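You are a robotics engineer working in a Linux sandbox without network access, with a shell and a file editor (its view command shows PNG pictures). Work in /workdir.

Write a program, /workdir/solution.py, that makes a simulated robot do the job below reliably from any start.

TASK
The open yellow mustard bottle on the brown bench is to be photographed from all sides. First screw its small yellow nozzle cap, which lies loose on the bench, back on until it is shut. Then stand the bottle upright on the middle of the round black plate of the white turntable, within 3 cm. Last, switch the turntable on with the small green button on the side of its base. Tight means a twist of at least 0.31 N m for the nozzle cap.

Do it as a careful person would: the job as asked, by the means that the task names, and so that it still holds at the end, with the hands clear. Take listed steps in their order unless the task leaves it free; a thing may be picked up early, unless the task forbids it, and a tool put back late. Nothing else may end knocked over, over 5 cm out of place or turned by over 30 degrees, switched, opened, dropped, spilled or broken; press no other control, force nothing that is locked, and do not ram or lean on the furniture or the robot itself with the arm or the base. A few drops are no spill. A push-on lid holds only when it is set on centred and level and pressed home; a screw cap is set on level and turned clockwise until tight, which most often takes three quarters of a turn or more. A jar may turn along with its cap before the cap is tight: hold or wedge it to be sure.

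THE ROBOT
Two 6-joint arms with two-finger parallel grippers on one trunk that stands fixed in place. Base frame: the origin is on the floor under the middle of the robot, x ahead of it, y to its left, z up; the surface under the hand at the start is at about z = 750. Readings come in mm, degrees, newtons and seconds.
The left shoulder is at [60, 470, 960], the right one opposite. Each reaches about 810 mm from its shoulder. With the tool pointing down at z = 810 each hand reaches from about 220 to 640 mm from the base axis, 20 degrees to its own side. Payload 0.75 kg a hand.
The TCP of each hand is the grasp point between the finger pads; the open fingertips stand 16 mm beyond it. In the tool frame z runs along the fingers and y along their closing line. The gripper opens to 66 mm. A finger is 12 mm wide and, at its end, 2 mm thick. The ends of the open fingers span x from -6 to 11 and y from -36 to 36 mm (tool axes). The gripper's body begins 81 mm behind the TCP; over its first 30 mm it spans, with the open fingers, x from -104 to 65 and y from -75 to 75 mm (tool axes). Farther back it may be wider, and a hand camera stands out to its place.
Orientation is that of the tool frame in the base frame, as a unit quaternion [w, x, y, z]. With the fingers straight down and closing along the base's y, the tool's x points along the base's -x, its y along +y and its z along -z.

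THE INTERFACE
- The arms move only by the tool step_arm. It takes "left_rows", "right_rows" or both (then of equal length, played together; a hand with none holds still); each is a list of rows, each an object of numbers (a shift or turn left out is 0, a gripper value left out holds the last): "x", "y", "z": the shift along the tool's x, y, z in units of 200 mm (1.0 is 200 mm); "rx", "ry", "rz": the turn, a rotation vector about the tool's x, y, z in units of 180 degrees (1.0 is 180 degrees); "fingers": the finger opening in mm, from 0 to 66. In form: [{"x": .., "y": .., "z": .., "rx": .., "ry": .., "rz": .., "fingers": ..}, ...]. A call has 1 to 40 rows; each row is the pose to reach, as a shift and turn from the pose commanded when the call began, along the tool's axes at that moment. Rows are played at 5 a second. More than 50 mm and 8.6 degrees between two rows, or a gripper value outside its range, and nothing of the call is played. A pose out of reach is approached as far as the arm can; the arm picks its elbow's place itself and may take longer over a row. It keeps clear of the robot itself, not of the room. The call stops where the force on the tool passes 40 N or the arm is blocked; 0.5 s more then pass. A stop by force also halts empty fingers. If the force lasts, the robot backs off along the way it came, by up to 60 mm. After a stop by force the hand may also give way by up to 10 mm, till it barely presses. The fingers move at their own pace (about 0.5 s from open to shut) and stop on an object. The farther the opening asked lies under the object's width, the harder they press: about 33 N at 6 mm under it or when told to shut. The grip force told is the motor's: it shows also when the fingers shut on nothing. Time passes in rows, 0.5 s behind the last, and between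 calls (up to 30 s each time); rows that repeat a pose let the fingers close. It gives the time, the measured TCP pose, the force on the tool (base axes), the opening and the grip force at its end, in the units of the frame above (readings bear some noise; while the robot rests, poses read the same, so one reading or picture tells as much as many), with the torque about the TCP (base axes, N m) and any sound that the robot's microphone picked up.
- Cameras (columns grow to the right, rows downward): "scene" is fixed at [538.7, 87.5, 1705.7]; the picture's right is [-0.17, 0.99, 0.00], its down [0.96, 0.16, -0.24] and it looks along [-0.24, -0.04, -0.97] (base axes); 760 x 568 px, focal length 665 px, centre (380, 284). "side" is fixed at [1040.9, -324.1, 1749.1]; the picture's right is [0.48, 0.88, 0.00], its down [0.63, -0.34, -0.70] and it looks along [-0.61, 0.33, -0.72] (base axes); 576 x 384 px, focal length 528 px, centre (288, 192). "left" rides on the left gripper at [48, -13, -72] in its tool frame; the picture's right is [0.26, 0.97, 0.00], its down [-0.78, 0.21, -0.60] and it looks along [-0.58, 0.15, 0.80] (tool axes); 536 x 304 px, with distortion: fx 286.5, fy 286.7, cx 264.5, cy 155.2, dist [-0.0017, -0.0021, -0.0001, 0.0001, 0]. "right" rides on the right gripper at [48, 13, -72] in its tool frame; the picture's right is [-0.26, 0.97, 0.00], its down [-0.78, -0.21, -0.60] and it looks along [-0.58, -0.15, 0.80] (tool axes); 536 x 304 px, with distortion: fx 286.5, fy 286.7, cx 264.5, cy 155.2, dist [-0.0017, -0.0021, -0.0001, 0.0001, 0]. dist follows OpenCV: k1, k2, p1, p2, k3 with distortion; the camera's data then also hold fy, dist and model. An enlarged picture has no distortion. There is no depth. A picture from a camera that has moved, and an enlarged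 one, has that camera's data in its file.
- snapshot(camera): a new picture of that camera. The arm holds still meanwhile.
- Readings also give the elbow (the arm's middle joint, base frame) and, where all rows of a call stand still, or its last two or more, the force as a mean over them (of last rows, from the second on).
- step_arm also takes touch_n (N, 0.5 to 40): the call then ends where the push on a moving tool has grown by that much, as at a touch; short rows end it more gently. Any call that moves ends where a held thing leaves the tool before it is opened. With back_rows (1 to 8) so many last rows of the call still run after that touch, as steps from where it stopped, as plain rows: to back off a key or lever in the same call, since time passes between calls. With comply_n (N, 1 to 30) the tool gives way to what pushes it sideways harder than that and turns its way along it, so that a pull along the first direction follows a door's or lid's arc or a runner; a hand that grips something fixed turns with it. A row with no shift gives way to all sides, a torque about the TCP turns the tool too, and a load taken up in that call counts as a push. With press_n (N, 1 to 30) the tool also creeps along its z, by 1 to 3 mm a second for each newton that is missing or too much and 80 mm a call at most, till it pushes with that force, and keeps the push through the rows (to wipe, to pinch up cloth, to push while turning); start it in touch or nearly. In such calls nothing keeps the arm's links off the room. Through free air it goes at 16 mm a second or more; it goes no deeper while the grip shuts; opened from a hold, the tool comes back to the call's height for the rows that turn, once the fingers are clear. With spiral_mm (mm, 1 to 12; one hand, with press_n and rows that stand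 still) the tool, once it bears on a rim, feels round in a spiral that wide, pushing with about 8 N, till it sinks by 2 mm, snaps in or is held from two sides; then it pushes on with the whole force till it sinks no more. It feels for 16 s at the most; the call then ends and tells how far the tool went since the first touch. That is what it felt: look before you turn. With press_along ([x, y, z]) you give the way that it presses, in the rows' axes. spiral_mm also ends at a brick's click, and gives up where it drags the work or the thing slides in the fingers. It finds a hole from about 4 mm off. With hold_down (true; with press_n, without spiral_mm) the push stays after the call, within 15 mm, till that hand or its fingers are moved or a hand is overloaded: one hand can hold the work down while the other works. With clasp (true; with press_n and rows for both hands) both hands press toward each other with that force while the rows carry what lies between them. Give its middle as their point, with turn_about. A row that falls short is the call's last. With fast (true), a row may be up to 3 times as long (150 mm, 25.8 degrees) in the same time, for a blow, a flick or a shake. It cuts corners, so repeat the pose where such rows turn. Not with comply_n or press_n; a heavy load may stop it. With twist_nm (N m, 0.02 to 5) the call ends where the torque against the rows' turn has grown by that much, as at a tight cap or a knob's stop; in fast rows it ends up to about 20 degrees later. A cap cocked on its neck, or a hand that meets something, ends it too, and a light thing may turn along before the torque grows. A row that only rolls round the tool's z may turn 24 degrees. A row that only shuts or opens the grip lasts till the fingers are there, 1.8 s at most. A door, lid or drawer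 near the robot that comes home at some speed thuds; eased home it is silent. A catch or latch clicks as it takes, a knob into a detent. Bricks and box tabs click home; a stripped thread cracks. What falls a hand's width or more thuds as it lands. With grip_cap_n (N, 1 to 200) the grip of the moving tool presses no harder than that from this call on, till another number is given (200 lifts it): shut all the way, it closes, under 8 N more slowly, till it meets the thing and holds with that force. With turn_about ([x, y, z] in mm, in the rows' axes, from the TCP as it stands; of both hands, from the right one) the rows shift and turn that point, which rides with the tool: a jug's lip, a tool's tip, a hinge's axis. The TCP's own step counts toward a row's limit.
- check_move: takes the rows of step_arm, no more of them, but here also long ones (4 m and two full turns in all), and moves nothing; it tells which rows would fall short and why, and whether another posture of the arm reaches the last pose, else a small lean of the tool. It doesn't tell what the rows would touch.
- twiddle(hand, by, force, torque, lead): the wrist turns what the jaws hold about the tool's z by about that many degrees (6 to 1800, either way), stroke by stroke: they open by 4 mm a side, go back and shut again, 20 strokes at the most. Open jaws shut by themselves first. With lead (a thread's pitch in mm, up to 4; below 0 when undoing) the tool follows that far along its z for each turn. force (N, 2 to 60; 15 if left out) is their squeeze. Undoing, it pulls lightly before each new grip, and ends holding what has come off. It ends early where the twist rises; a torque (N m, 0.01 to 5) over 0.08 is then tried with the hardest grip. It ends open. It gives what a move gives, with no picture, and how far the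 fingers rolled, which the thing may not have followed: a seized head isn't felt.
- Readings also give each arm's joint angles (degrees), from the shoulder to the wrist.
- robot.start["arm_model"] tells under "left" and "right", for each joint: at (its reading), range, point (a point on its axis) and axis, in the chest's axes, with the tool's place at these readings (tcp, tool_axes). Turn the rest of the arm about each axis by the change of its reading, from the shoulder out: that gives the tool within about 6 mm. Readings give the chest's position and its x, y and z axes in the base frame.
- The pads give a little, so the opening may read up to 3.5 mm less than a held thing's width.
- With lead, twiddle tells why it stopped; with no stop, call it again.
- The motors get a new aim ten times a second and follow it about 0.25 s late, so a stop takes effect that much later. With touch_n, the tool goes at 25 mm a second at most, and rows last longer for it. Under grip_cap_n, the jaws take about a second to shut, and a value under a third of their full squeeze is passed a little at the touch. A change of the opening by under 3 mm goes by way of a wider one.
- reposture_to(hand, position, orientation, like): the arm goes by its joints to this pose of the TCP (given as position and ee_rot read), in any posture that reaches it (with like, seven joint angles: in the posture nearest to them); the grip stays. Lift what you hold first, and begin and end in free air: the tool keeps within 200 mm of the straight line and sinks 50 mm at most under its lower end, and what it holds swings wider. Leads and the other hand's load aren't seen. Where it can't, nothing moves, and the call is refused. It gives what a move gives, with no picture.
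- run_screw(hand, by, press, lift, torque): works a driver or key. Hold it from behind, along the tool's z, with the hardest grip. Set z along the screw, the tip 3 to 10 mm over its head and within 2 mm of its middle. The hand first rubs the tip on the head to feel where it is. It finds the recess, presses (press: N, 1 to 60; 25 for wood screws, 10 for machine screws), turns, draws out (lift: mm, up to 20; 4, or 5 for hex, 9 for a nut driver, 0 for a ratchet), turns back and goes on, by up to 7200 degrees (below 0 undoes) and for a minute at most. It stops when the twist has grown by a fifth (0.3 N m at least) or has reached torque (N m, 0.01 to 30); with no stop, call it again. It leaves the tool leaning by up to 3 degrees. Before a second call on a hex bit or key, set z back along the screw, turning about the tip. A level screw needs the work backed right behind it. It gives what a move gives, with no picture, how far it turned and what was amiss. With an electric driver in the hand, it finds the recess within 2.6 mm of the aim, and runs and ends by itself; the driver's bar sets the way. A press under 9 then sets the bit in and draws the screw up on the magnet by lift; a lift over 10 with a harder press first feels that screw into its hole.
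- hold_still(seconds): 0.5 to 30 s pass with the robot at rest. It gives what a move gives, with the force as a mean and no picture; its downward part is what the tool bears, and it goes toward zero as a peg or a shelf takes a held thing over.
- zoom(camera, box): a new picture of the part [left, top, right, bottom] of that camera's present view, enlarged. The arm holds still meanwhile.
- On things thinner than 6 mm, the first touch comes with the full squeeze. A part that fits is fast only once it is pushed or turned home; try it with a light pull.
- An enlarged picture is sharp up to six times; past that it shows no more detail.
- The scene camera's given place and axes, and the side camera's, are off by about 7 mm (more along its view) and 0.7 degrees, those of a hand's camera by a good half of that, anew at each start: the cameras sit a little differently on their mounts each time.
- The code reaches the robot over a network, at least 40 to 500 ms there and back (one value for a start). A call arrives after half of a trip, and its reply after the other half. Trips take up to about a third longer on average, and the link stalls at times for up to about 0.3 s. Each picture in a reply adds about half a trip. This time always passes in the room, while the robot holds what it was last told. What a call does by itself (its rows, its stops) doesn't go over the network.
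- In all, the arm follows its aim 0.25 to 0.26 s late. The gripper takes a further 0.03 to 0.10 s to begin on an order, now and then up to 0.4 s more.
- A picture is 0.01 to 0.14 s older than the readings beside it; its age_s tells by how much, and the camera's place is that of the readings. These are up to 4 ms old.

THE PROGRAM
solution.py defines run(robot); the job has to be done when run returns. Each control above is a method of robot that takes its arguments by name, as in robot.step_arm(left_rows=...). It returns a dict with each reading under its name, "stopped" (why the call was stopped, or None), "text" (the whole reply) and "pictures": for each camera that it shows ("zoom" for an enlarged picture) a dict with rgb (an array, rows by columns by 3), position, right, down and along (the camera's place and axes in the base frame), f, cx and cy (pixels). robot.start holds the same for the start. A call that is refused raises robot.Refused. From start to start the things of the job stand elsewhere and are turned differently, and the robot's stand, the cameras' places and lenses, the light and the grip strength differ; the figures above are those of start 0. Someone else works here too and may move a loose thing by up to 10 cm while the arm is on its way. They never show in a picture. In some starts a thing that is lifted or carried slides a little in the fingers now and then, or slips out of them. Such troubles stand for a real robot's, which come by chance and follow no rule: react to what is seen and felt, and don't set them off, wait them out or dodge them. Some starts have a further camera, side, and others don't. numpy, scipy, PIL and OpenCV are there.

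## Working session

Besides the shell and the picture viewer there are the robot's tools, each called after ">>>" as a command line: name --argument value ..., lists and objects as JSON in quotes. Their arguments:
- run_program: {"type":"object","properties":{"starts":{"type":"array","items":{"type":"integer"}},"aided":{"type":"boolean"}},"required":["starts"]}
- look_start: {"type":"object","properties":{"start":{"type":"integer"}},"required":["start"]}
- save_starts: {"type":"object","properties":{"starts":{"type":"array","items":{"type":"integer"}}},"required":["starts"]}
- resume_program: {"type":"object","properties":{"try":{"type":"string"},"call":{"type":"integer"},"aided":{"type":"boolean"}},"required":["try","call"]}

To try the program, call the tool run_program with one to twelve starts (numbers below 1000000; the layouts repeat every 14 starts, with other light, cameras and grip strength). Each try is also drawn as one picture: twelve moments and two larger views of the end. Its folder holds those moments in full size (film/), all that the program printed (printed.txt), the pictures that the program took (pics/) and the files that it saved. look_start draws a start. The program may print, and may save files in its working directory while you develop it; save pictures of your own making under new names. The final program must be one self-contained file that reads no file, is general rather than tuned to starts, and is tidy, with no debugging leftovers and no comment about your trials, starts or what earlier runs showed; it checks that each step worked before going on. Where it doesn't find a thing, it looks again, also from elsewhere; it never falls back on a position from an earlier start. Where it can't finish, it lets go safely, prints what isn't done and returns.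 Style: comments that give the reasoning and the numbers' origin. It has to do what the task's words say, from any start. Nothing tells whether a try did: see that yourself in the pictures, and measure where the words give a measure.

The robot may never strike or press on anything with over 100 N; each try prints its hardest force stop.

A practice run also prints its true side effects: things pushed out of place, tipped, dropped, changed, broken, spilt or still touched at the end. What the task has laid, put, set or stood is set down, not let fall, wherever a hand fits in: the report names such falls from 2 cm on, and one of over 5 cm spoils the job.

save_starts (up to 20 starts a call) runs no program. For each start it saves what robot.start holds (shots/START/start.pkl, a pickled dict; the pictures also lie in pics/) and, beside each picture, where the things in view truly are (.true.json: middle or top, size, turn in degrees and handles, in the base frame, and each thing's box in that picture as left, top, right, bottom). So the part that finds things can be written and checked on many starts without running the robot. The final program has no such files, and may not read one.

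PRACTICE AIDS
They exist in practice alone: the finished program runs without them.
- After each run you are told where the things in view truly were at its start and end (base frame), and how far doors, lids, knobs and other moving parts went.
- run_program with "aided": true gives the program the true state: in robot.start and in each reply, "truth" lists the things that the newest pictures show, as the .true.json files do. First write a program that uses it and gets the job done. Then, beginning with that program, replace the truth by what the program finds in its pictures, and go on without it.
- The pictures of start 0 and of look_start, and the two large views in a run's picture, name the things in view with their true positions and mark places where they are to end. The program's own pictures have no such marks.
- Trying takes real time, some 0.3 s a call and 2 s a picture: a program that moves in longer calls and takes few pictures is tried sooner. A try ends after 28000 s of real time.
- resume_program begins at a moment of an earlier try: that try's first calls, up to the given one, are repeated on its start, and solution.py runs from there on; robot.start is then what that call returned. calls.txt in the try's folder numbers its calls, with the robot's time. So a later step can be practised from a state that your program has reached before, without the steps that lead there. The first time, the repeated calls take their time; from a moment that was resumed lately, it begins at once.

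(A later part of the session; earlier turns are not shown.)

```bash
cd /workdir && cat src/e_*.py
```

```text
# ---------------------------------------------------------------- planning

# The joints' ranges of the arm model, the elbow's from where the arm is straight.
RANGES = np.array([(-175, 175), (-104, 70), (CRANK, 178), (-175, 175), (-105, 126), (-175, 175)], float)
# The open hand as balls (tool x, y, z, radius): fingers, rail, camera, the bracket on its back, wrist.
HAND_BALLS = np.array([(4, 35, 10, 6), (4, -35, 10, 6), (4, 41, -20, 12), (4, -41, -20, 12), (4, 46, -52, 20),
                       (4, -46, -52, 20), (0, 56, -96, 23), (0, -56, -96, 23), (0, 0, -100, 30), (52, 0, -72, 22),
                       (-55, 0, -100, 22), (-92, 0, -105, 24), (0, 0, -150, 38), (0, 0, -200, 42)], float)
BOTTLE_BALLS = np.array([(x, 0, z, 27) for x in (-19, 19) for z in (22, 70, 115)], float)
PLATFORM_X, PLATFORM_Z = 175.0, 830.0  # the front edge of the robot's own platform, measured in the scene pictures
CLUTTER_Z = 870.0  # things of no known height are taken to be 12 cm high
TRAVEL_Z = 1060.0  # a swing sinks 50 mm at most and the hand reaches 70 mm under the TCP: this clears the bottle
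AMPLE = 45.0  # more margin than this (mm) is no better: hand and scene camera together are off by up to so much
SCANT = -15.0  # down to this margin a plan is still tried if there is no better: the survey alone is often off by so much

HOLD_PITCH = 10.0  # so flat, the holding hand's bracket stays under and outside the other hand's camera
LOOK_BACK, LOOK_UP = 130.0, 35.0
SIGHT_BACK = 55.0  # from so far beside the bottle's axis, the right camera sees it from mouth to foot


def shifted(pose, shift):
    return pose[0] + shift, pose[1]


def aloft(pose, z=TRAVEL_Z):
    return np.r_[pose[0][:2], max(z, pose[0][2])], pose[1]


def apart(a, b):
    """The level distance between two poses."""
    return np.linalg.norm((a[0] - b[0])[:2])


def backed(pose, back, up=0.0):
    """A hand's pose drawn back on the level, to the side its camera looks from, and raised."""
    ahead = np.cross(pose[1][:, 1], UP)
    return shifted(pose, up * UP - back * ahead / np.linalg.norm(ahead))


def facing(thing, heading):
    """The same upright thing, with its x turned to that heading about its own axis."""
    return thing[0], swing(UP, thing[1][:, 2]) @ turn(2, heading)


def neck(bottle, gap=0.0):
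    """The bottle's pose, moved up its axis to that gap over its mouth."""
    return shifted(bottle, (BOTTLE.height + gap) * bottle[1][:, 2])


def heading_of(pose):
    """The heading of a thing's x, or of a hand that closes sideways."""
    return bearing(pose[1][:, 1]) - 90


def bottle_grip(bottle, pitch):
    """The hand's pose across the bottle's narrow width, coming along the bottle's x."""
    axes = bottle[1] @ tool_axes(0, pitch)
    height = np.interp(pitch, (25, 55), (84, 104))  # at the waist; higher for a steep hand, whose body must clear the neck
    return bottle[0] + height * bottle[1][:, 2] + 4 * axes[:, 2], axes


def cap_grip(cap, shape=CAP, heading=0.0, pitch=90.0):
    """The hand's pose across the cap's skirt, heading that far round from the cap's x."""
    axes, skirt = cap[1] @ tool_axes(heading, pitch), SKIRT if shape is CAP else shape.height / 2
    # The fingertips, 10 mm wide and 16 beyond the TCP, stay 2 mm over the bench and pass the skirt's middle by 10 at most.
    depth = min((skirt - 2 - 5 * abs(np.cos(np.radians(pitch)))) / np.sin(np.radians(pitch)), 10)
    return cap[0] + skirt * cap[1][:, 2] - axes @ (PAD_X, 0, 16 - depth), axes


def broadside(bottle):
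    """The bottle's pose with its y turned away from the right shoulder; the bias leaves more of the wrist's roll for screwing."""
    away = bearing(bottle[0] - SHOULDER["right"]) + 20
    return facing(bottle, away - 90 + wrap(heading_of(bottle) + 90 - away, 180))


def over(bottle, gap):
    """The right hand's pose for the cap at that gap over the mouth, its camera looking along the bottle's y."""
    return cap_grip(facing(neck(bottle, gap), heading_of(bottle) + 90))


def gate(bottle):
    """Where the right hand comes down to the bottle from: at travel height, nearer to its shoulder for want of reach."""
    position, axes = over(standing(bottle[0], heading_of(bottle)), 0)
    return aloft((position - 70 * level(bearing(position - SHOULDER["right"])), axes))


def button_touch(button, pitch):
    axes = button[1] @ tool_axes(0, pitch)
    return button[0] - axes @ (1.0, 0.0, 16.0), axes


def button_way_in(touch):
    """Steeply down, since the hand's camera trails 80 mm behind the fingers and the platform may be near."""
    look = backed(touch, 60, 70)
    return [aloft(look), look, backed(touch, 28, 30), backed(touch, 20), touch]


def way_in(grip):
    look = backed(grip, LOOK_BACK, LOOK_UP)
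    return [aloft(look), look, backed(grip, 70), grip]


def cap_way_in(grip):
    """Down along the fingers and in from the camera's side, which keeps the cap in the middle of the picture."""
    way = [shifted(grip, grip[1] @ (aside, 0, -back)) for aside, back in ((60, 130), (38, 52), (0, 22), (0, 0))]
    return [aloft(way[0])] + way


def cap_way_across(grip, last):
    """Low over the bench from one grip pose to another; the hand turns only while it points straight down."""
    turning = [(last[0] + 55 * UP, tool_axes(heading_of(pose), 90)) for pose in (grip, last)]
    return [shifted(grip, 40 * UP), *turning, shifted(last, 20 * UP)]


def cap_way_out(grip, bottle):
    """Straight up and across, no higher than the holding hand makes it: a cap that slips out should stay on the bench."""
    goal = over(bottle, 65)
    return [shifted(grip, 40 * UP), aloft(grip, goal[0][2]), goal]


def placed(balls, pose):
    return np.c_[pose[0] + balls[:, :3] @ pose[1].T, balls[:, 3]]


def clearance(balls, posts):
    """The least gap between the balls and the upright posts (x, y, top, radius) or the robot's platform."""
    aside = np.linalg.norm(balls[:, None, :2] - posts[:, :2], axis=2) - posts[:, 3]
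    gaps = np.hypot(np.maximum(aside, 0), np.maximum(balls[:, 2:3] - posts[:, 2], 0)).min(1, initial=np.inf)
    platform = np.hypot(np.maximum(balls[:, 0] - PLATFORM_X, 0), np.maximum(balls[:, 2] - PLATFORM_Z, 0))
    return (np.minimum(gaps, platform) - balls[:, 3]).min()


def strength(hand, pose):
    """The shoulder's margin for lifting the full bottle in this pose; 1 N m counts as 40 mm of reach."""
    q, wrist = inverse(hand, *pose), pose[0] - HAND * pose[1][:, 2] - SHOULDER[hand]
    out = level(bearing(wrist))
    levers = UPPER_ARM * np.sin(np.radians(q[1] + CRANK)), wrist @ out, (pose[0] - SHOULDER[hand]) @ out
    # Links and bottle as 0.8, 0.9 and 1.1 kg at elbow, wrist and TCP: the shoulder stalls at about 14 N m of that.
    return 40 * (13.9 - 9.81e-3 * np.dot((0.8, 0.9, 1.1), levers))


def best(options, margin):
    """The first option of the greatest margin(option, beat), and that margin."""
    choice, most = None, -np.inf
    for option in options:
        value = margin(option, most)
        if value > most:
            choice, most = option, value
    return choice, most


def fan(heading, step, widest):
    """Headings to either side of one, nearest first."""
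    return sorted(heading + np.arange(-widest, widest + 1, step), key=lambda h: abs(h - heading))


def as_posts(balls):
    return np.c_[balls[:, :2], balls[:, 2] + balls[:, 3], balls[:, 3]]


def clutter_posts(spots):
    return np.c_[spots, np.tile((CLUTTER_Z, 10), (len(spots), 1))]


class Layout:
    """What stands where, as the cameras saw it from afar; None for a thing that was not found."""

    def __init__(self, shape, failed):
        self.shape = shape  # the bottle's, open or shut
        self.failed = failed  # hand and orientation of each approach that ended in a setback
        self.bottle = self.cap = self.cap_shape = self.plate = self.bench = None
        self.clutter = self.unseen = np.empty((0, 2))  # spots at the bench's height
        self.views = []

    def add(self, view):
        """Look in this picture, and again in the earlier ones, for what is still missing; each find helps with the next."""
        self.views.append((view, find_turntable(view)))
        plates = [plate for _, plate in self.views if plate is not None]
        # Two cameras disagree by up to 25 mm, so bottle and plate come from one picture where they can.
        for view, plate in sorted(self.views, key=lambda seen: seen[1] is None):
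            if plates and self.bottle is None:
                self.plate = plates[0] if plate is None else plate
                self.bottle = find_bottle(view, self.shape, self.plate)
        for view, _ in self.views:
            if self.bottle is not None and self.cap is None:
                self.cap_shape, self.cap = find_cap(view, self.shape, self.bottle)
        for view, _ in self.views:
            if self.missing() == "bench":
                self.add_bench(view)

    def add_bench(self, view):
        """Whatever hides the bench and is not one of the job's things is clutter."""
        self.bench, spots = find_bench(view)
        rays = view.rays(view.project(np.c_[spots, np.full(len(spots), BENCH_Z)]))
        other = np.linalg.norm(spots - self.plate[0][:2], axis=1) > 165  # the base's corners lie 134 mm out, its shadow more
        for solid, pose in ((self.shape, self.bottle), (self.cap_shape, self.cap)):
            if pose is not None and len(spots):
                other &= solid.graze(pose, view.origin, rays) > 0.025  # 25 mm, a metre off
        self.clutter = spots[other]
        spots = GRID[::15, ::15].reshape(-1, 2)
        self.unseen = spots[~view.shows(np.c_[spots, np.full(len(spots), BENCH_Z)])]

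    def missing(self):
        """The first thing that has not been found, or None."""
        things = {"turntable": self.plate, "upright bottle": self.bottle, "cap": self.cap, "bench": self.bench}
        if self.shape is SHUT_BOTTLE:
            del things["cap"]
        return next((name for name, thing in things.items() if thing is None), None)

    def posts(self, bottle=None, cap=None, turntable=True):
        """The clutter and the turntable as posts, with the bottle and the cap if their poses are given."""
        posts = list(clutter_posts(self.clutter))
        if turntable:
            posts.append((*self.plate[0][:2], PLATE_Z, PLATE_RADIUS))
            posts += [(*(self.plate[0] + self.plate[1] @ (x, y, 0))[:2], BASE_Z, 42) for x in (-58, 58) for y in (-58, 58)]
        if bottle is not None:
            posts += [(*(bottle[0] + x * bottle[1][:, 0])[:2], bottle[0][2] + self.shape.height, 27) for x in (-19, 19)]
        if cap is not None:
            posts.append((*cap[0][:2], cap[0][2] + CAP.height, 19))
        return np.array(posts).reshape(-1, 4)

    def ease(self, hand, poses, posts, load=None, beat=-np.inf, like=None):
        """The least margin, of reach, joint range and room, along straight moves through these poses.

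        A degree counts as 2 mm. `load` is balls in tool axes. The wrist is pitched as it is in the pose `like`, or in the
        first one. The answer comes early once it is no more than `beat`.
        """
        balls = HAND_BALLS if load is None else np.r_[HAND_BALLS, load]
        q = alike(hand, poses[0], inverse(hand, *(like or poses[0])))
        # One failure may be chance. An approach that has failed again is left for when there is no other.
        failures = sum(name == hand and between(axes, poses[0][1]) < 12 for name, axes in self.failed)
        least = AMPLE if failures < 2 else 2 / failures
        for start, end in zip(poses[:1] + poses, poses):
            for pose in path(start, end, 45, 15):
                before, q = q, alike(hand, pose, q)
                reach = UPPER_ARM + FOREARM - np.linalg.norm(pose[0] - HAND * pose[1][:, 2] - SHOULDER[hand])
                # A straight wrist is avoided like a joint's end, and so is any place where a joint has to whirl round.
                joints = min((q - RANGES[:, 0]).min(), (RANGES[:, 1] - q).min(), abs(q[4]), 75 - abs(q - before).max())
                least = min(least, reach, 2 * joints, clearance(placed(balls, pose), posts))
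                if least <= beat:
                    return least
        return least

    def ends(self):
        """The bottle's pose with its x toward either end."""
        return [facing(self.bottle, heading_of(self.bottle) + flip) for flip in (0, 180)]

    def cap_pick(self, bottle):
        """The cap's pose, turned as the right hand best takes it while the left holds the bottle, and the margin."""
        if self.cap is None:
            return None, AMPLE
        posts = np.r_[self.posts(bottle), as_posts(placed(HAND_BALLS, bottle_grip(bottle, HOLD_PITCH)))]
        broad = broadside(bottle)

        def margin(cap, beat):
            grip = cap_grip(cap)
            *rise, goal = cap_way_out(grip, broad)
            least = self.ease("right", rise[::-1] + cap_way_in(grip)[::-1], posts, beat=beat)
            return min(least, self.ease("right", [rise[-1], goal], self.posts(), beat=beat)) if least > beat else least

        return best([facing(self.cap, heading) for heading in fan(heading_of(broad) + 90, 25, 150)], margin)

    def inside(self, place):
        """How far a place is from the bench's edge."""
        return cv2.pointPolygonTest(self.bench, (float(place[0]), float(place[1])), True)

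    def cap_move(self):
        """How the right hand best stands the cap up out of the bottle's way: its heading, pitch and last pose; or None."""
        # Tilted, the hand sweeps wide and low, so it also keeps off what lies beyond the picture's edge.
        posts, shape = np.r_[self.posts(self.bottle), clutter_posts(self.unseen)], self.cap_shape
        # To the right of where both hands reach; 140 mm of room let the hand take it any way round.
        places = sorted(product(range(300, 421, 20), range(-260, -159, 20)), key=lambda p: apart(standing(p), self.cap))
        place, _ = best(places, lambda p, _: min(self.inside(p) + 70, clearance(np.array([[*p, BENCH_Z, 0]]), posts), 140))

        def margin(option, beat):
            cap, heading, pitch, last = option
            grip = cap_grip(cap, shape, heading, pitch)
            if abs(wrap(heading_of(last) - heading_of(grip))) > 150:  # near half a turn, the wrist might go the other way round
                return -np.inf
            poses = cap_way_in(grip) + cap_way_across(grip, last) + [last, aloft(last)]
            return self.ease("right", poses, posts, beat=max(beat, 5), like=grip)

        def easiest(cap, grips, ends):
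            """Each grip is a heading and the pitches for taking and for setting down; `ends` are the cap's last headings."""
            way, value = best([(cap, heading, pitch, cap_grip(standing(place, end), shape, heading, last_pitch))
                               for end in ends for heading, pitch, last_pitch in grips], margin)
            return way[1:] if value > 5 else None

        def righting(cap):
            """Under 48 degrees the hand would meet the bench, so it turns the cap by 80; from there it tips onto its foot."""
            return easiest(cap, [(180, 52, 132), (0, 128, 48)], fan(heading_of(cap), 45, 180))

        shifts = [(heading, pitch, pitch) for pitch in (90, 60, 120) for heading in range(0, 360, 30 if shape is CAP else 180)]
        if shape is CAP:
            return easiest(self.cap, shifts, fan(0, 45, 180)) if apart(standing(place), self.cap) > 50 else None
        # To right it the hand has to come from the nozzle's side, and if it cannot, it first lays the cap so that it can.
        return righting(self.cap) or easiest(self.cap, shifts, [h for h in range(0, 360, 30) if righting(standing(place, h))])

    def holding(self, bottle, beat=-np.inf):
        """The margin for the left hand to hold the bottle there, coming along its x, while the right works over it."""
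        foot = min(self.inside(ball) - 27 for ball in placed(BOTTLE_BALLS[::3], bottle))
        hold, broad = bottle_grip(bottle, HOLD_PITCH), broadside(bottle)
        work = [over(broad, 65), gate(broad), backed(over(broad, 85), SIGHT_BACK)]
        least = min(foot, strength("left", hold), self.ease("right", work, self.posts(), beat=beat))
        if least > beat:
            least = min(least, self.ease("left", way_in(hold)[::-1], self.posts(cap=self.cap), beat=beat))
        return least

    def capping(self):
        """The bottle's and the cap's poses, turned for capping it where it stands, and the margin."""
        bottle, margin = best(self.ends(), self.holding)
        cap, cap_margin = self.cap_pick(bottle)
        return bottle, cap, min(margin, cap_margin)

    def workplaces(self):
        """The best places for capping the bottle, as (pose, margin)."""
        found = []
        for place in product(np.arange(290, 521, 20), np.arange(-260, 61, 20)):
            radial = bearing(place - SHOULDER["left"][:2])
            bottle, value = best([standing(place, h) for h in fan(radial, 15, 30)], self.holding)
            if value > 10:
                room = clearance(placed(BOTTLE_BALLS, bottle), self.posts(cap=self.cap))
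                found.append((bottle, min(value, room, self.cap_pick(bottle)[1])))
        return sorted(found, key=lambda place: (-place[1], np.linalg.norm(place[0][0] - self.bottle[0])))[:40]

    def plate_places(self):
        """The plate's middle with the bottle turned any way, least turned from how the left arm would bring it first."""
        swept = bearing(self.plate[0] - SHOULDER["left"]) - bearing(self.bottle[0] - SHOULDER["left"])
        return [(standing(self.plate[0], h, PLATE_Z), AMPLE) for h in fan(heading_of(self.bottle) + swept, 15, 90)]

    def button_presses(self):
        """For each side of the base that a hand can reach, nearest the robot first: button pose, hand and pitch."""
        posts, presses = self.posts(self.bottle, turntable=False), []
        for heading in fan(heading_of(self.plate), 90, 90):
            plate = facing(self.plate, heading)
            button = shifted(plate, plate[1] @ BUTTON)
            (hand, pitch), margin = best(product(("left", "right"), (55, 45, 62)), lambda option, beat: self.ease(
                option[0], button_way_in(button_touch(button, option[1]))[::-1], posts, beat=beat))
            if margin > 2 * SCANT:  # the last of the way goes by the hand's camera, where the survey's error does not count
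                presses.append((button, hand, pitch))
        return presses

    def move_for(self, goals):
        """The easiest way to bring the bottle to one of the goals (pose, margin), and its margin.

        The way is a hand, its pitch, the bottle's pose, how far it is slid toward the hand, the lift and the goal.
        """
        others, everything = self.posts(cap=self.cap), self.posts(self.bottle, self.cap)
        pitches = (55, 70, 40, 25, 10) if self.shape is BOTTLE else (40, 25, 10)  # a steep hand would meet the nozzle
        grips = []
        for hand, pitch, start in product(("left", "right"), pitches, self.ends()):
            grip = bottle_grip(start, pitch)
            balls = placed(BOTTLE_BALLS, start)
            load = np.c_[(balls[:, :3] - grip[0]) @ grip[1], balls[:, 3]]
            way = way_in(grip)[::-1]
            reached = min(self.ease(hand, way[:3], others), self.ease(hand, way[2:], everything, like=grip))
            # Far out the shoulder cannot lift the bottle, so the bench bears it for the first part of the way.
            slide, value = best((0, 40, 80, 120), lambda slide, _: min(
                reached, strength(hand, backed(grip, slide)),
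                self.ease(hand, [backed(grip, slide / 2), backed(grip, slide)], others, load, like=grip) if slide else AMPLE))
            grips.append((hand, pitch, start, slide, load, value))

        def margin(option, beat):
            (hand, pitch, start, slide, load, grip_margin), (goal, goal_margin), lift = option
            cost = lift / 5  # carried low, it falls less far if it slips
            least, rise = min(grip_margin, goal_margin), goal[0][2] - start[0][2]
            if least - cost <= beat or lift < rise + 30:
                return -np.inf
            grip, last = bottle_grip(start, pitch), bottle_grip(goal, pitch)
            carried = [backed(grip, slide, lift), shifted(last, (lift - rise) * UP)]
            least = min(least, strength(hand, last))
            # Low over the plate it is where it belongs, so only the hand's room counts for a move on the plate.
            for poses, balls in ((carried, load if start[0][2] < PLATE_Z else None), (carried[1:] + way_in(last)[::-1], None)):
                if least - cost > beat:
                    least = min(least, self.ease(hand, poses, others, balls, beat + cost, like=grip))
            return least - cost

        grips.sort(key=lambda grip: -grip[-1])
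        goals = [(facing(goal, heading_of(goal) + flip), value) for goal, value in goals for flip in (0, 180)]
        option, value = best(product(grips, goals, (30, 90, 140)), margin)
        if option is None:
            return None, value
        grip, (goal, _), lift = option
        return (*grip[:4], lift, goal), value + lift / 5
```

```bash
cd /workdir && cat src/f_*.py; cat src/dev.py
```

```text
# ---------------------------------------------------------------- a hand with its camera

OPEN = 66.0  # the gripper's widest


def composed(outer, inner):
    """A pose given in the frame of another, in the frame of that other."""
    return outer[0] + outer[1] @ inner[0], outer[1] @ inner[1]


def inverted(pose):
    return -pose[0] @ pose[1], pose[1].T


class Hand(Arm):
    """An arm steered by its own camera.

    The motors' readings are off by centimetres and degrees, but by nearly the same over a short way. So a thing is
    located in the frame of the readings, and located again at every step toward it.
    """

    def __init__(self, session, hand):
        super().__init__(session, hand)
        self.mount = None  # the camera's true place less its given one, in tool axes
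        self.first_view = self.in_tool_axes(View(session.robot.start["pictures"][hand]))
        self.grip = None  # the opening at which the fingers closed on something
        self.way_out = []  # poses that lead clear of the things on the bench
        self.surprise = None  # where a thing was last found far from its expected place

    def look(self):
        """A new view from the hand's camera, in the frame of the readings."""
        return self.session.view(self.hand, self.pose[1] @ self.mount)

    def in_tool_axes(self, view):
        position, axes = self.pose
        view.origin, view.axes = (view.origin - position) @ axes, axes.T @ view.axes
        return view

    def locate(self, solid, guess, doubt):
        """Look for the thing near its expected pose. Far from there, somebody has moved it and the plan is void."""
        name, view = "cap" if solid in (CAP, FALLEN_CAP) else "bottle", self.look()
        pose = find_near(view, solid, guess, doubt)
        # Close up, glare and shadow can spoil the outline; an estimate from a step before stands if it is still all yellow.
        if pose is None and doubt[0] < 10 and yellow_share(view, solid, guess) > 0.85:
            return guess
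        if pose is None:
            raise Setback(f"the {self.hand} camera does not find the {name}")
        if apart(pose, guess) > 10 + 1.5 * doubt[0]:
            # Found in the same odd place again after a fresh survey, it has not been moved: the readings are that far off.
            before, self.surprise = self.surprise, pose
            if before is None or apart(pose, before) > 15 or apart(pose, guess) > 80:
                raise Setback(f"the {name} is not where it was seen before")
        return pose

    def check_arrival(self, pose, stopped):
        dmove(self, pose, stopped)  # DEV
        if stopped:
            raise Setback(f"the {self.hand} arm was stopped: {stopped}")
        position, axes = self.pose  # friction alone leaves it up to 20 mm and 3 degrees off
        if np.linalg.norm(position - pose[0]) > 35 or between(axes, pose[1]) > 10:
            raise Setback(f"the {self.hand} arm did not get where it was sent")

    def go(self, pose, **options):
        self.check_arrival(pose, self.move(*pose, **options))

    def swing_to(self, pose, like=None):
        """To a pose at travel height, with the wrist pitched as it will be in the pose `like`."""
        self.withdraw()
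        for _ in range(3):  # the robot searches for its way by chance, and does not always find it
            stopped = self.repose(*pose, alike(self.hand, pose, inverse(self.hand, *(like or pose))))
            if not stopped or "nothing moved" not in stopped:
                break
        self.check_arrival(pose, stopped)

    def retrace(self):
        while self.way_out:
            self.go(self.way_out.pop(0), step=20)

    def withdraw(self):
        """Out from among the things and up to travel height."""
        self.retrace()
        if self.pose[0][2] < TRAVEL_Z - 30:
            self.move(*aloft(self.pose))

    def park(self):
        """Beside the bench, out of every fixed camera's way. The floor there is the second background for the mount."""
        side = -SENSE[self.hand]
        pose = np.array([260.0, 520.0 * side, TRAVEL_Z + 20]), tool_axes(15 * side, 90)
        if np.linalg.norm(self.pose[0] - pose[0]) > 60:
            self.swing_to(pose)
        if self.mount is None:
            self.mount = mount_error([self.first_view, self.in_tool_axes(self.session.view(self.hand))])

    def toward(self, goal, seen, heading):
        """A goal found from a thing as seen, which truly stands upright at that heading.

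        The wrist's errors turn the camera but hardly the way that the arm moves, so the way is turned back by them.
        """
        at = self.pose[0]
        return at + turn(2, heading) @ seen[1].T @ (goal[0] - at), goal[1]

    def steer(self, aim, within, degrees, tries=6):
        """Correct the pose until aim(), which looks, asks for less than `within` (mm, tool axes) and those degrees."""
        for attempt in range(tries + 1):
            position, axes = aim()
            at, at_axes = self.pose
            miss, twist = (position - at) @ at_axes, to_rotvec(axes @ at_axes.T)
            dlog("     steer", miss, twist @ at_axes)  # DEV
            if (abs(miss) <= within).all() and np.linalg.norm(twist) <= degrees:
                return True
            if attempt == tries:
                return False
            if np.linalg.norm(miss) > 8:
                self.go((position, axes))
            else:
                # What is nearly right is left alone, so that the sticky shoulder is not jerked loose for it.
                self.nudge(at_axes @ np.where(abs(miss) > 0.5 * np.asarray(within), miss, 0), twist)

    def close(self, narrowest, widest, thing):
        """Shut the fingers, which must stop at the thing's width."""
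        opening = self.fingers(0)
        if not narrowest < opening < widest:
            self.fingers(OPEN)
            raise Setback(f"the {self.hand} fingers did not close on the {thing}")
        self.grip = opening

    @property
    def holds(self):
        """Whether the fingers are still as far apart as when they closed, less the 3.5 mm of the pads' give and some more."""
        return self.grip is not None and self.read("opening") > self.grip - 6

    def carry(self, pose, **options):
        self.go(pose, step=12, **options)
        if not self.holds:
            raise Setback(f"the {self.hand} hand's load has slipped")

    def touch_down(self, most, push, step=6.0):
        """Sink, by `most` mm at the most, until the command is `push` mm farther under the reading than in free air.

        The force reading is too rough for this. A millimetre of push is worth 1 N far out and 4 N near the shoulder.
        """
        q = self.joints
        sinking = np.sign(wrap(inverse(self.hand, *shifted(self.pose, -5 * UP), q) - q))
        free = self.pose[0][2] - min(self.command[0][2], forward(self.hand, q + self.sag + sinking * self.band)[0][2])
        for _ in range(int((most + push + free - self.pose[0][2] + self.command[0][2]) / step) + 1):
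            stopped = self.nudge(-step * UP)
            dlog("     down", self.pose[0], round(self.pose[0][2] - self.command[0][2] - free, 1), self.read("contact_force"), self.lag, stopped or "")  # DEV
            if stopped or self.pose[0][2] - self.command[0][2] > free + push:
                return

    def let_go(self):
        """Open with the arm at ease, so that it does not spring."""
        self.bear(False)
        self.relax()
        self.fingers(OPEN)
        self.grip = None


# ---- dev helpers
import pickle
from PIL import Image
np.set_printoptions(suppress=True, linewidth=200, precision=1, legacy="1.25")
DEV = {'n': 0, 'log': open('log.txt', 'w', buffering=1), 'calls': 0}
def dlog(*a): print(f"[{DEV['calls']}]", *a, file=DEV['log'])
def dstart(job):
    s = job.session; DEV['aided'] = 'truth' in s.robot.start; call = s.call
    def counted(control, **k):
        o = call(control, **k); DEV['calls'] += 1
        ex = [l for l in o['text'].split('\n') if l.strip() and not l.startswith(('left', 'right', 'chest', 'time', 'truth', 'It is', 'picture'))]
        ex = [l for l in ex if not l.startswith('stops so far')]
        if ex and control != 'snapshot' and control != 'zoom': dlog('   TEXT', control, ' | '.join(ex)[:300])
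        if 'pictures' in o and o['pictures']: DEV['last'] = o
        return o
    s.call = counted
def dmove(a, pose, stopped):
    dlog('   mv', a.hand[0], a.pose[0], 'err', a.pose[0] - pose[0], to_rotvec(a.pose[1] @ pose[1].T), 'q', np.round(a.joints).astype(int), a.read('opening'), stopped or '')
def dtruth(s, tag, show=('nozzle cap', 'mustard bottle')):
    if not DEV['aided']: return dlog('  ', tag)
    T = {}
    for cam in ('side', 'scene', 'right'):
        if cam in s.robot.start['pictures'] or cam != 'side':
            try: o = s.call('snapshot', camera=cam)
            except Exception: continue
            for t in o.get('truth') or []: T.setdefault(t['name'], t)
            if all(n in T for n in show): break
    dlog('   T', tag, ' | '.join(f"{n[:3]} {T[n]['centre']} y{T[n]['yaw']} t{T[n]['tilt']}" for n in show if n in T), np.subtract(T[show[0]]['centre'], T[show[1]]['centre']) if all(n in T for n in show) else ''); return T
def ddraw(view, things, name, points=()):
    im = view.rgb.clip(0, 255).astype(np.uint8); a = np.radians(np.arange(0, 360, 8))
    for solid, pose in things:
        if solid is FALLEN_CAP: pose = composed(pose, (UP * 18.5 - 6 * solid.axes[:, 2], solid.axes)); solid = CAP
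        for part in solid.parts:
            for z, l, w, p in part.T[[0, len(part.T) // 2, -1]]:
                c, sn = np.cos(a), np.sin(a); P = np.c_[l * np.sign(c) * abs(c) ** (2 / p), w * np.sign(sn) * abs(sn) ** (2 / p), 0 * a + z]
                for u in view.project(pose[0] + P @ pose[1].T): cv2.circle(im, tuple(np.clip(u, -999, 9999).astype(int).tolist()), 0, (0, 0, 255))
    for u in points: cv2.circle(im, tuple(u.astype(int).tolist()), 0, (255, 0, 0))
    Image.fromarray(im).save(name)
def dfit(view, solid, found, guess, doubt):
    n = DEV['calls']; b = max(found, key=lambda f: f[0]) if found else None
    ddraw(view, [(solid, b[1])] if b else [], f'f{n:03d}.png')
    pickle.dump({'pic': DEV['last']['pictures'], 'origin': view.origin, 'solid': [BOTTLE, CAP, SHUT_BOTTLE, FALLEN_CAP].index(solid), 'guess': guess, 'doubt': doubt, 'found': b}, open(f'f{n:03d}.pkl', 'wb'))
    dlog('    fit', 'cap' if solid is CAP else 'fallen' if solid is FALLEN_CAP else 'bottle', [round(float(f[0]), 2) for f in found], *((b[1][0], 'up', b[1][1][:2, 2] * 57.3, 'hd', round(heading_of(b[1]))) if b else ()))
def dfit2(view, things, share, points):
    n = DEV['calls']; ddraw(view, things, f'f{n:03d}.png', points); (_, c), (_, b) = things
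    pickle.dump({'pic': DEV['last']['pictures'], 'origin': view.origin, 'poses': (c, b)}, open(f'f{n:03d}.pkl', 'wb'))
    neck = b[0] + 160 * b[1][:, 2]
    dlog('    fit2', round(float(share), 2), 'neck', neck, 'up', b[1][:2, 2] * 57.3, 'hd', round(heading_of(b)), 'cap-neck', c[0] - neck, 'capup', c[1][:2, 2] * 57.3, 'capmid-botmid', CAP.middle(c) - BOTTLE.middle(b))

def dbutton(view, width, area):
    n = DEV['calls']; Image.fromarray(view.rgb.clip(0, 255).astype(np.uint8)).save(f'f{n:03d}.png')
    dlog('    button w', round(float(width), 1), 'aspect', round(float(area / width ** 2), 2))
def dparts(s, tag=''):
    if not DEV['aided']: return
    T = {}
    for cam in ('left', 'scene'):
        for t in s.call('snapshot', camera=cam).get('truth') or []: T.setdefault(t['name'], t)
    dlog('   T', tag, *[(n, T[n].get('centre'), T[n].get('now')) for n in ('turntable button', 'turntable plate') if n in T])
def dsurvey(view, L):
    n = DEV['calls']; ddraw(view, [(s, p) for s, p in ((L.shape, L.bottle), (L.cap_shape, L.cap)) if p is not None], f'f{n:03d}.png', view.project(np.c_[L.clutter, np.full(len(L.clutter), 750.)]))
    pickle.dump({'pic': DEV['last']['pictures'], 'origin': view.origin}, open(f'f{n:03d}.pkl', 'wb'))
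    dlog('survey', *[None if p is None else (p[0].round(), round(heading_of(p))) for p in (L.bottle, L.cap, L.plate)], 'FALLEN' * (L.cap_shape is FALLEN_CAP), len(L.clutter))
```

```bash
cd /workdir && sed -n 1,270p src/g_*.py
```

```text
# ---------------------------------------------------------------- the job

TIGHT = 0.31  # N m
AMPLY_TIGHT = TIGHT + 0.24  # the wrist's friction makes single readings scatter by 0.1 N m
ON_CENTRE = 30.0  # mm
# What the fingers may read on the 37 mm cap (the bare neck has 31) and on the 49 to 53 mm of the bottle's body.
CAP_WIDTHS, BOTTLE_WIDTHS = (33, 41), (43, 58)


class Job:
    def __init__(self, robot):
        self.session = Session(robot)
        self.hands = {name: Hand(self.session, name) for name in ("left", "right")}
        self.left, self.right = self.hands.values()
        self.cameras = [camera for camera in ("scene", "side") if camera in robot.start["pictures"]]
        self.seated = self.tight = self.centred = self.turning = False
        self.screwed = 0.0  # degrees since the cap was seated
        self.approach, self.failed = None, []  # hand and orientation of the newest approach, and of those that failed

    def come(self, hand, high, like=None):
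        self.approach = hand.hand, high[1]
        hand.swing_to(high, like)

    # ------------------------------------------------------------ looking

    def views(self):
        """Pictures of the bench, as many as are asked for: from the fixed cameras, then from the hands."""
        for camera in self.cameras:
            yield self.session.view(camera)
        # Between its fingers a hand's camera sees a strip of the bench some 200 mm wide.
        for aside, hand in product((170.0, 70.0, 270.0), (self.right, self.left)):
            side = -SENSE[hand.hand]
            hand.swing_to((np.array([250.0, aside * side, TRAVEL_Z + 60]), tool_axes(-25 * side, 95)))
            view = hand.look()
            hand.park()
            yield view

    def survey(self):
        for hand in (self.right, self.left):
            hand.park()
        layout = Layout(SHUT_BOTTLE if self.seated else BOTTLE, self.failed)
        for view in self.views():
            layout.add(view)
            dsurvey(view, layout)  # DEV
            if not layout.missing():
                break
        else:
            if layout.missing() == "cap":  # it may sit on the neck, where the right hand will look next
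                self.seated = True
            raise Setback(f"no camera finds the {layout.missing()}")
        if layout.cap is not None and not self.tight:
            self.seated, layout.shape = False, BOTTLE
        return layout

    def turns(self, layout):
        """Whether the bottle has turned since that survey; switched on, the plate goes round once in 15 s."""
        for seconds in (1.0, 2.5):  # two waits, since the bottle looks the same after half a turn
            self.session.call("hold_still", seconds=seconds)
            turned = wrap(heading_of(self.survey().bottle) - heading_of(layout.bottle), 180)
            dlog("turned by", round(turned))  # DEV
            if abs(turned) > 12:
                return True
        return False

    # ------------------------------------------------------------ the bottle

    def grasp_bottle(self, hand, shape, bottle, pitch):
        """Close the hand on the bottle, coming along its x; returns its pose in the frame of the hand's readings."""
        high, look, _, grip = way_in(bottle_grip(bottle, pitch))
        heading = heading_of(bottle)

        def goal(back, up=0.0):
            return hand.toward(backed(bottle_grip(bottle, pitch), back, up), bottle, heading)

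        def aim(back, up=0.0, doubt=spread(6, 6, 2, 3)):
            nonlocal bottle
            bottle = hand.locate(shape, bottle, doubt)
            return goal(back, up)

        self.come(hand, high, grip)
        hand.go(look)
        hand.way_out = [look]
        hand.go(aim(100, 10, spread(30, 15, 4, 5)))
        hand.go(aim(70))
        if not hand.steer(lambda: aim(70), (8, 3, 8), 2.5):
            raise Setback("the hand does not line up with the bottle")
        hand.way_out = [goal(LOOK_BACK, LOOK_UP)]
        hand.go(goal(35), step=12)
        hand.go(aim(0, 0, spread(4, 3, 1, 1)), step=12)
        dtruth(self.session, "before closing")  # DEV
        hand.close(*BOTTLE_WIDTHS, "bottle")
        dtruth(self.session, f"closed {hand.grip}")  # DEV
        return bottle

    def slid(self, hand, shape, firm, sunk):
        """How far the held bottle has sunk in the fingers from the pose `firm`; at the last look it had by `sunk`."""
        view = hand.look()
        now = find_near(view, shape, shifted(firm, -sunk * UP), spread(3, 25, 4, 2))
        dlog("   in-hand", None if now is None else now[0] - firm[0], hand.read("opening"), round(100 * warm_share(view, shape, firm)))  # DEV
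        if now is not None:
            drop = firm[0][2] - now[0][2]
        else:  # either in deep shade, or so far down that it hangs by its shoulder, 60 mm over the waist
            drop = 0.0 if warm_share(view, shape, firm) > 0.88 else 60.0
        # The fingers tell it too: some 25 mm over the waist the bottle is 3 mm wider.
        return max(drop, 25.0) if hand.read("opening") > hand.grip + 1.2 else drop

    def centre(self, hand, bottle):
        """Bring the held bottle, which is about there, over the plate's middle as the scene camera sees the two."""
        # The readings' error changes by up to 25 mm on the way here, and somebody may have moved the turntable.
        # The side camera is no help: it looks so flatly that it takes an error of height for one of place.
        view = self.session.view("scene")
        plate, seen = find_turntable(view), find_near(view, SHUT_BOTTLE, bottle, spread(25, 3, 1.5, 8))
        if plate is not None and seen is not None:
            miss = (plate[0] - SHUT_BOTTLE.middle(seen)) * (1, 1, 0)
            dlog("plate now", miss)  # DEV
            if 6 < np.linalg.norm(miss) < 130:
                hand.carry(shifted(hand.pose, miss))

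    def move_bottle(self, layout, way):
        name, pitch, start, slide, lift, goal = way
        dlog("move", name, pitch, round(heading_of(start)), slide, lift, goal[0], round(heading_of(goal)))  # DEV
        hand = self.hands[name]
        seen = self.grasp_bottle(hand, layout.shape, start, pitch)
        grip, spin = hand.pose, turn(2, heading_of(goal) - heading_of(start))
        end = seen[0] + goal[0] - start[0] + spin @ (grip[0] - seen[0]), spin @ grip[1]
        held, sunk = composed(inverted(grip), seen), 0.0

        def carry(pose, most=np.inf):
            """In short stretches, the hand raised by as much as its camera sees the bottle sink in the fingers."""
            nonlocal sunk
            for stage in path(shifted(hand.pose, -sunk * UP), pose, 40, 20):
                hand.carry(shifted(stage, sunk * UP))
                drop = self.slid(hand, layout.shape, composed(hand.pose, held), sunk)
                if drop > most:
                    raise Setback("the bottle slides in the fingers")
                if drop > sunk + 6:  # so near, the fit is good to about 5 mm
                    sunk = drop
                    hand.carry(shifted(stage, sunk * UP))

        try:
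            for stage in path(grip, backed(grip, slide), 40, 20) if slide else ():
                hand.carry(stage, free=False)
            hand.bear(True)
            carry(backed(grip, slide, lift), most=20)  # farther, the fingers would be near its shoulder: better take it anew
            dtruth(self.session, "lifted")  # DEV
            hover = (lift - goal[0][2] + start[0][2]) * UP
            carry(shifted(end, hover))
            dtruth(self.session, "carried")  # DEV
            if goal[0][2] == PLATE_Z:
                self.centre(hand, shifted(goal, hover))
        except Setback:
            dtruth(self.session, "setback")  # DEV
            if hand.holds and hand.loaded and apart(hand.pose, backed(grip, slide)) > 20:
                carry(backed(grip, slide, lift))  # where it came from, there is room to stand it
            raise
        finally:
            if hand.read("opening") > 20:
                hand.touch_down(lift + 30, 14)
            dtruth(self.session, "down")  # DEV
            hand.let_go()
            hand.way_out = [backed(hand.pose, LOOK_BACK, LOOK_UP)]
            dtruth(self.session, "open")  # DEV

    # ------------------------------------------------------------ the cap

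    def sight(self, shape, bottle):
        """The bottle as the empty right hand sees it from its working posture; this tells how that hand truly leans."""
        hand = self.right
        self.come(hand, gate(bottle))
        hand.way_out = [gate(bottle)]
        for gap, doubt in ((85, spread(30, 15, 4, 5)), (55, spread(6, 6, 3, 3)), (35, spread(4, 4, 2, 2))):
            hand.go(backed(over(bottle, gap), SIGHT_BACK))
            bottle = hand.locate(shape, bottle, doubt)
        return bottle

    def grasp_cap(self, cap, shape=CAP, heading=0.0, pitch=90.0):
        """Close the right hand on the cap's skirt; returns the cap's pose in tool axes."""
        hand, spin = self.right, 0.1 if shape is CAP else 10  # upright, it looks the same however it is turned

        def way():
            return cap_way_in(cap_grip(cap, shape, heading, pitch))

        def aim(stage):
            nonlocal cap
            cap = hand.locate(shape, cap, spread(6, 6, 3, spin))
            return hand.toward(way()[stage], cap, heading_of(cap))

        high, look, *_, grip = way()
        self.come(hand, high, grip)
        hand.go(look)
        cap = hand.locate(shape, cap, spread(30, 15, 3, spin))
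        hand.go(way()[2])
        hand.go(aim(3), step=15)
        hand.go(aim(4), step=8)
        hand.steer(lambda: aim(4), (1.5, 2.5, 2.2), 1.5 if shape is CAP else 5)
        hand.close(*CAP_WIDTHS, "cap")
        dtruth(self.session, f"closed {hand.grip}")  # DEV
        return composed(inverted(hand.pose), hand.locate(shape, cap, spread(3, 3, 1, spin)))

    def move_cap(self, layout, way):
        """Stand the cap, which has fallen over or is too near the bottle, in a better place."""
        hand, (heading, pitch, last) = self.right, way
        dlog("move cap", heading, pitch, last[0], round(heading_of(last)))  # DEV
        self.grasp_cap(layout.cap, layout.cap_shape, heading, pitch)
        error = hand.pose[0] - cap_grip(layout.cap, layout.cap_shape, heading, pitch)[0]
        try:
            for stage in cap_way_across(hand.pose, shifted(last, error)):
                hand.carry(stage)
                dtruth(self.session, "across")  # DEV
        finally:
            if hand.holds:
                hand.touch_down(70, 3, step=3)
            dtruth(self.session, "down")  # DEV
            hand.let_go()
            dtruth(self.session, "open")  # DEV

    def see_both(self, cap, bottle, across, height):
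        """The poses of cap and bottle, fitted to their joint outline in the right camera; the bottle's is off by so much."""
        view = self.right.look()
        points = np.concatenate([np.empty((0, 2))] + [outline(view, blob, 220) for blob in blobs(view.yellow, 400)[:3]])
        if len(points) < 25:
            raise Setback("the right camera sees neither cap nor bottle")
        # The cap may have slid or tipped since the last look, and before a first look the bottle may have been moved.
        # Its foot is hidden, so its lean stays as it was sighted.
        shifts = [np.zeros(3)] + [28 * level(heading) for heading in range(0, 360, 60) if across > 10]
        fits = [fit_outline(view, points, (CAP, cap, spread(2, 5, 15, 0.1)),
                            (BOTTLE, shifted(bottle, shift), spread(across, height, 0.02, 2)), coarse=max(across, 6))
                for shift in shifts]
        (cap, bottle), share = max(fits, key=lambda fit: fit[1])
        dfit2(view, [(CAP, cap), (BOTTLE, bottle)], share, points)  # DEV
        if share < 0.55 or min(yellow_share(view, BOTTLE, bottle), yellow_share(view, CAP, cap)) < 0.85:
            raise Setback("the right camera does not find the cap over the bottle")
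        return cap, bottle

    def seat_cap(self, held, bottle):
        """Set the held cap over the bottle's neck; returns the bottle's pose."""
        hand, heading = self.right, heading_of(bottle)

        def above(gap):
            axes = gate(bottle)[1]
            axes = swing(axes @ held[1][:, 2], bottle[1][:, 2]) @ axes
            return hand.toward((neck(bottle, gap)[0] - axes @ held[0], axes), bottle, heading)

        def see(across, height):
            """Look; returns the cap's foot from the mouth, in the bottle's axes."""
            nonlocal bottle, held
            if not hand.holds:
                raise Setback("the cap has slipped from the fingers")
            cap, bottle = self.see_both(composed(hand.pose, held), bottle, across, height)
            held = composed(inverted(hand.pose), cap)
            dlog("     held", held[0], held[1][:2, 2] * 57)  # DEV
            return (cap[0] - neck(bottle)[0]) @ bottle[1]

        def aim(gap, across, height):
            see(across, height)
            return above(gap)

        def seated():
            # On the rim the cap seems 1 mm down; much deeper than its seat, it would be beside the neck.
            *aside, height = see(3, 1)
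            return -SEAT_DEPTH - 4 < height < -SEAT_DEPTH + 1.7 and np.hypot(*aside) < 6

        hand.way_out = [over(bottle, 65), gate(bottle)]
        hand.go(aim(40, 12, 3), step=12)
        for _ in range(3):
            hand.go(aim(20, 4, 2), step=8)
            hand.steer(lambda: aim(20, 4, 1), (2, 2, 6), 1.5)
            hand.go(above(8), step=6)
```

```bash
cd /workdir && sed -n 270,522p src/g_*.py
```

```text
            hand.go(above(8), step=6)
            hand.steer(lambda: aim(8, 3, 1), (1.2, 1.2, 5), 1.5)
            dtruth(self.session, "aligned")  # DEV
            hand.touch_down(25, 5)
            dtruth(self.session, "touched")  # DEV
            if seated():
                return bottle
            hand.play([hand.command] * 3, press_n=5, spiral_mm=4)
            hand.command = hand.pose
            dtruth(self.session, "spiralled")  # DEV
            if seated():
                return bottle
            hand.go(shifted(hand.pose, 15 * UP), step=6)
        raise Setback("the cap does not go over the neck")

    def fetch_cap(self, cap, bottle):
        """Bring the cap from the bench onto the neck and end gripping it squarely; returns the bottle's pose."""
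        hand = self.right
        held = self.grasp_cap(cap)
        home, way_back = hand.pose, []
        *rise, goal = cap_way_out(home, bottle)
        try:
            for stage in rise:
                hand.carry(stage)
                way_back.insert(0, stage)
                firm = composed(hand.pose, held)
                now = find_near(hand.look(), CAP, firm, spread(3, 8, 10, 0.1))
                dlog("   cap in-hand", None if now is None else (now[0] - firm[0], round(between(now[1], firm[1]))))  # DEV
                if now is not None and firm[0][2] - now[0][2] > 4:  # of the 10 mm of skirt between the fingers
                    raise Setback("the cap slides in the fingers")
            hand.carry(goal)
            way_back.insert(0, goal)
            bottle = self.seat_cap(held, bottle)
        except Setback:
            dtruth(self.session, "setback")  # DEV
            if hand.read("opening") > 5:  # put it back, also if it only hangs by its nozzle
                hand.way_out = way_back
                with suppress(Setback):
                    hand.retrace()
                hand.touch_down(hand.pose[0][2] - home[0][2] + 20, 3, step=3)
            raise
        self.seated, self.screwed = True, 0.0
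        # After a slip the fingertips have too little of the 12 mm skirt, or the wrist's axis is not the thread's.
        square = over(bottle, -SEAT_DEPTH)
        dlog("square", hand.pose[0] - square[0], round(between(hand.pose[1], square[1]), 1))  # DEV
        if hand.pose[0][2] > square[0][2] + 3.5 or between(hand.pose[1], square[1]) > 6:
            hand.let_go()
            return self.grip_seated_cap(bottle)
        return bottle

    def reach_seated_cap(self, bottle):
        hand = self.right
        self.come(hand, gate(bottle))
        hand.way_out = [over(bottle, 65), gate(bottle)]
        self.seated = False  # until the fingers have proved it
        for gap, doubt in ((65, spread(10, 3, 0.02, 2)), (35, spread(4, 2, 0.02, 2)), (15, spread(3, 1, 0.02, 1))):
            hand.go(over(bottle, gap), step=12)
            bottle = hand.locate(SHUT_BOTTLE, bottle, doubt)
        bottle = self.grip_seated_cap(bottle)
        self.seated = True
        return bottle

    def grip_seated_cap(self, bottle):
        """Close the open right hand, which is just over it, squarely round the cap on the neck, and bear on it a little."""
        hand, heading, cap = self.right, heading_of(bottle), neck(bottle, -SEAT_DEPTH)

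        def aim():
            nonlocal cap, bottle
            cap, bottle = self.see_both(cap, bottle, 3, 1)
            return hand.toward(shifted(over(bottle, 0), cap[0] - neck(bottle)[0]), bottle, heading)

        hand.steer(aim, (1.5, 1.5, 2), 2)
        hand.close(*CAP_WIDTHS, "cap")
        hand.touch_down(4, 3)
        dtruth(self.session, f"squared {hand.grip}")  # DEV
        return bottle

    def stroke(self, running):
        """Turn the gripped cap clockwise until it is tight or the wrist is near its end; returns the greatest twist.

        The readings hold the wrist's own friction too, so twists count from those in `running`, where the cap ran free.
        """
        hand, twists, creep = self.right, [0.0, 0.0], 0
        # The wrist ends at 175 degrees, and fingers that close further are rolling off the cap.
        while hand.joints[5] < 165 and hand.read("opening") > hand.grip - 1.2 and len(twists) < 45:
            before = hand.joints[5]
            # Against a tight cap the wrist gains 0.18 N m a degree and stops 0.25 s late: at a degree a row that is 0.2 N m.
            stopped = hand.roll(1.0, 1.0) if creep else hand.roll(min(20, 168 - before), 1.0, twist_nm=0.15)
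            self.screwed += hand.joints[5] - before
            twist = -np.dot(hand.read("wrist_torque"), hand.pose[1][:, 2])
            dlog("   roll", round(self.screwed, 1), hand.pose[0], "tw", round(twist, 2), "lag", round(hand.lag[5], 2), hand.read("opening"), stopped or "")  # DEV
            if stopped or twist > 0.25:
                creep = 7
            elif creep:
                creep -= 1
            else:
                running.append(twist)
            twists.append(twist - np.median(running))
            if np.mean(twists[-2:]) > AMPLY_TIGHT:
                break
        return np.convolve(twists, (0.5, 0.5)).max()

    def screw(self, bottle):
        """Turn the gripped cap until it is tight, taking it anew by sight for each stroke."""
        hand, running, bound, firm = self.right, [0.1], False, False
        for _ in range(10):
            start = hand.joints[5]
            most = self.stroke(running)
            if most > TIGHT and self.screwed < 200 and not bound:
                # Shut takes three quarters of a turn or more, so it is cocked. Turned back and let go, it rights itself.
                bound, self.screwed = True, self.screwed - hand.joints[5] + start
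                hand.roll(start - hand.joints[5], 4.0)
            elif most > AMPLY_TIGHT or (most > TIGHT + 0.07 and firm):  # a weak grip slips early, so it must prove it twice
                return
            else:
                firm = most > TIGHT + 0.07
            hand.let_go()
            hand.roll(start - hand.joints[5], 8.0)
            bottle = self.grip_seated_cap(bottle)
        raise Setback("the cap does not get tight")

    def make_room(self, layout, margin):
        """Move the bottle or the cap, if that raises this margin for capping; False if it does not."""
        way, better = layout.move_for(layout.workplaces())
        dlog("better", np.round(better))  # DEV
        helps = way is not None and better > max(margin + 8, SCANT)
        if layout.cap_shape is FALLEN_CAP or (layout.cap_shape is CAP and margin < 0 and not helps):
            cap_way = layout.cap_move()
            if cap_way is not None:
                self.move_cap(layout, cap_way)
                return True
        if helps:
            self.move_bottle(layout, way)
        return helps

    def shut_bottle(self, layout):
        bottle, cap, margin = layout.capping()
        dlog("capping margin", np.round(margin))  # DEV
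        fallen = layout.cap_shape is FALLEN_CAP
        if (margin < 12 or fallen) and self.make_room(layout, margin):
            return
        if margin < SCANT or fallen:
            raise Setback("there is no room for the hands to get at bottle and cap")
        seen = self.sight(layout.shape, broadside(bottle))
        self.right.park()
        self.grasp_bottle(self.left, layout.shape, bottle, HOLD_PITCH)
        self.left.touch_down(10, 5)
        dtruth(self.session, "pressed")  # DEV
        self.screw(self.reach_seated_cap(seen) if self.seated else self.fetch_cap(cap, seen))
        dtruth(self.session, "tight")  # DEV
        self.tight = True

    # ------------------------------------------------------------ the button

    def press_button(self, layout):
        for button, name, pitch in layout.button_presses():
            hand, touch = self.hands[name], button_touch(button, pitch)
            high, look, *_ = button_way_in(touch)
            dlog("press", name, pitch, button[0])  # DEV
            self.come(hand, high, touch)
            hand.go(look)
            button = find_button(hand.look(), button)
            if button is not None:
                break
            hand.park()
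        else:
            raise Setback("the green button is on no side of the base that a hand reaches")

        def aim(back, up=0.0):
            nonlocal button
            button = find_button(hand.look(), button)
            if button is None:
                raise Setback("the green button is lost from view")
            return backed(button_touch(button, pitch), back, up)

        # Shut fingers hide the button, so they stay open until the hand is lined up.
        _, look, near, *_ = button_way_in(button_touch(button, pitch))
        hand.way_out = [look]
        hand.go(near, step=15)
        hand.go(aim(22, 2), step=10)
        hand.steer(lambda: aim(20), (3.5, 3, 3.5), 3, tries=4)
        hand.fingers(0)
        hand.go(backed(button_touch(button, pitch), 12), step=6)
        # The button gives at about 4 N and the turntable slides away at 8, so the push ends at the click.
        for _ in range(14):
            if self.session.heard("click") or hand.nudge(2 * button[1][:, 0]):
                break
            dlog("   push", hand.pose[0] - button_touch(button, pitch)[0])  # DEV
        hand.way_out.insert(0, backed(hand.pose, 25, 5))
        if not self.session.heard("click"):
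            raise Setback("the button did not click")

    # ------------------------------------------------------------ the whole

    def clear(self):
        """Open both hands, whose loads have been set down, and take them away."""
        for hand in (self.right, self.left):
            with suppress(Setback):
                if hand.grip is not None:
                    hand.let_go()
                hand.withdraw()
                if hand.read("opening") < OPEN - 5:
                    hand.fingers(OPEN)

    def advance(self):
        """Take the step that a fresh look calls for; False if there is none left."""
        layout = self.survey()
        if not self.tight:
            self.shut_bottle(layout)
            return True
        off_centre = apart(layout.bottle, layout.plate)
        dlog("off centre", round(off_centre))  # DEV
        self.turning = off_centre < PLATE_RADIUS and self.turns(layout)
        self.centred = off_centre < ON_CENTRE - (3 if self.turning else 10)  # the rest is for the camera's error
        if self.centred and self.turning:
            return False
        if self.centred or self.turning:  # a turning plate is stopped before the bottle is set right
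            self.press_button(layout)
            return True
        way, margin = layout.move_for(layout.plate_places())
        dlog("plate margin", np.round(margin))  # DEV
        if way is not None and margin > SCANT:
            self.move_bottle(layout, way)
        elif off_centre < ON_CENTRE - 3:  # near enough, since it cannot be bettered
            self.press_button(layout)
        else:
            raise Setback("no hand can bring the bottle to the plate")
        return True


def run(robot):
    job = Job(robot)
    dstart(job)  # DEV
    stuck = Counter()  # setbacks that came before a hand had even set out
    for _ in range(20):  # without setbacks it takes five or six steps
        job.approach = None
        try:
            if not job.advance():
                break
        except Setback as setback:
            print(f"Setback: {setback}.")
            dlog("SETBACK", setback)  # DEV
            if job.approach is None:
                stuck[str(setback)] += 1
            else:
                job.failed.append(job.approach)
        job.clear()
        if 3 in stuck.values():
            break
    for done, step in ((job.tight, "the cap is not screwed tight"), (job.centred, "the bottle is not on the plate's middle"),
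                       (job.turning, "the turntable is not switched on")):
        if not done:
            print(f"Not done: {step}.")
```

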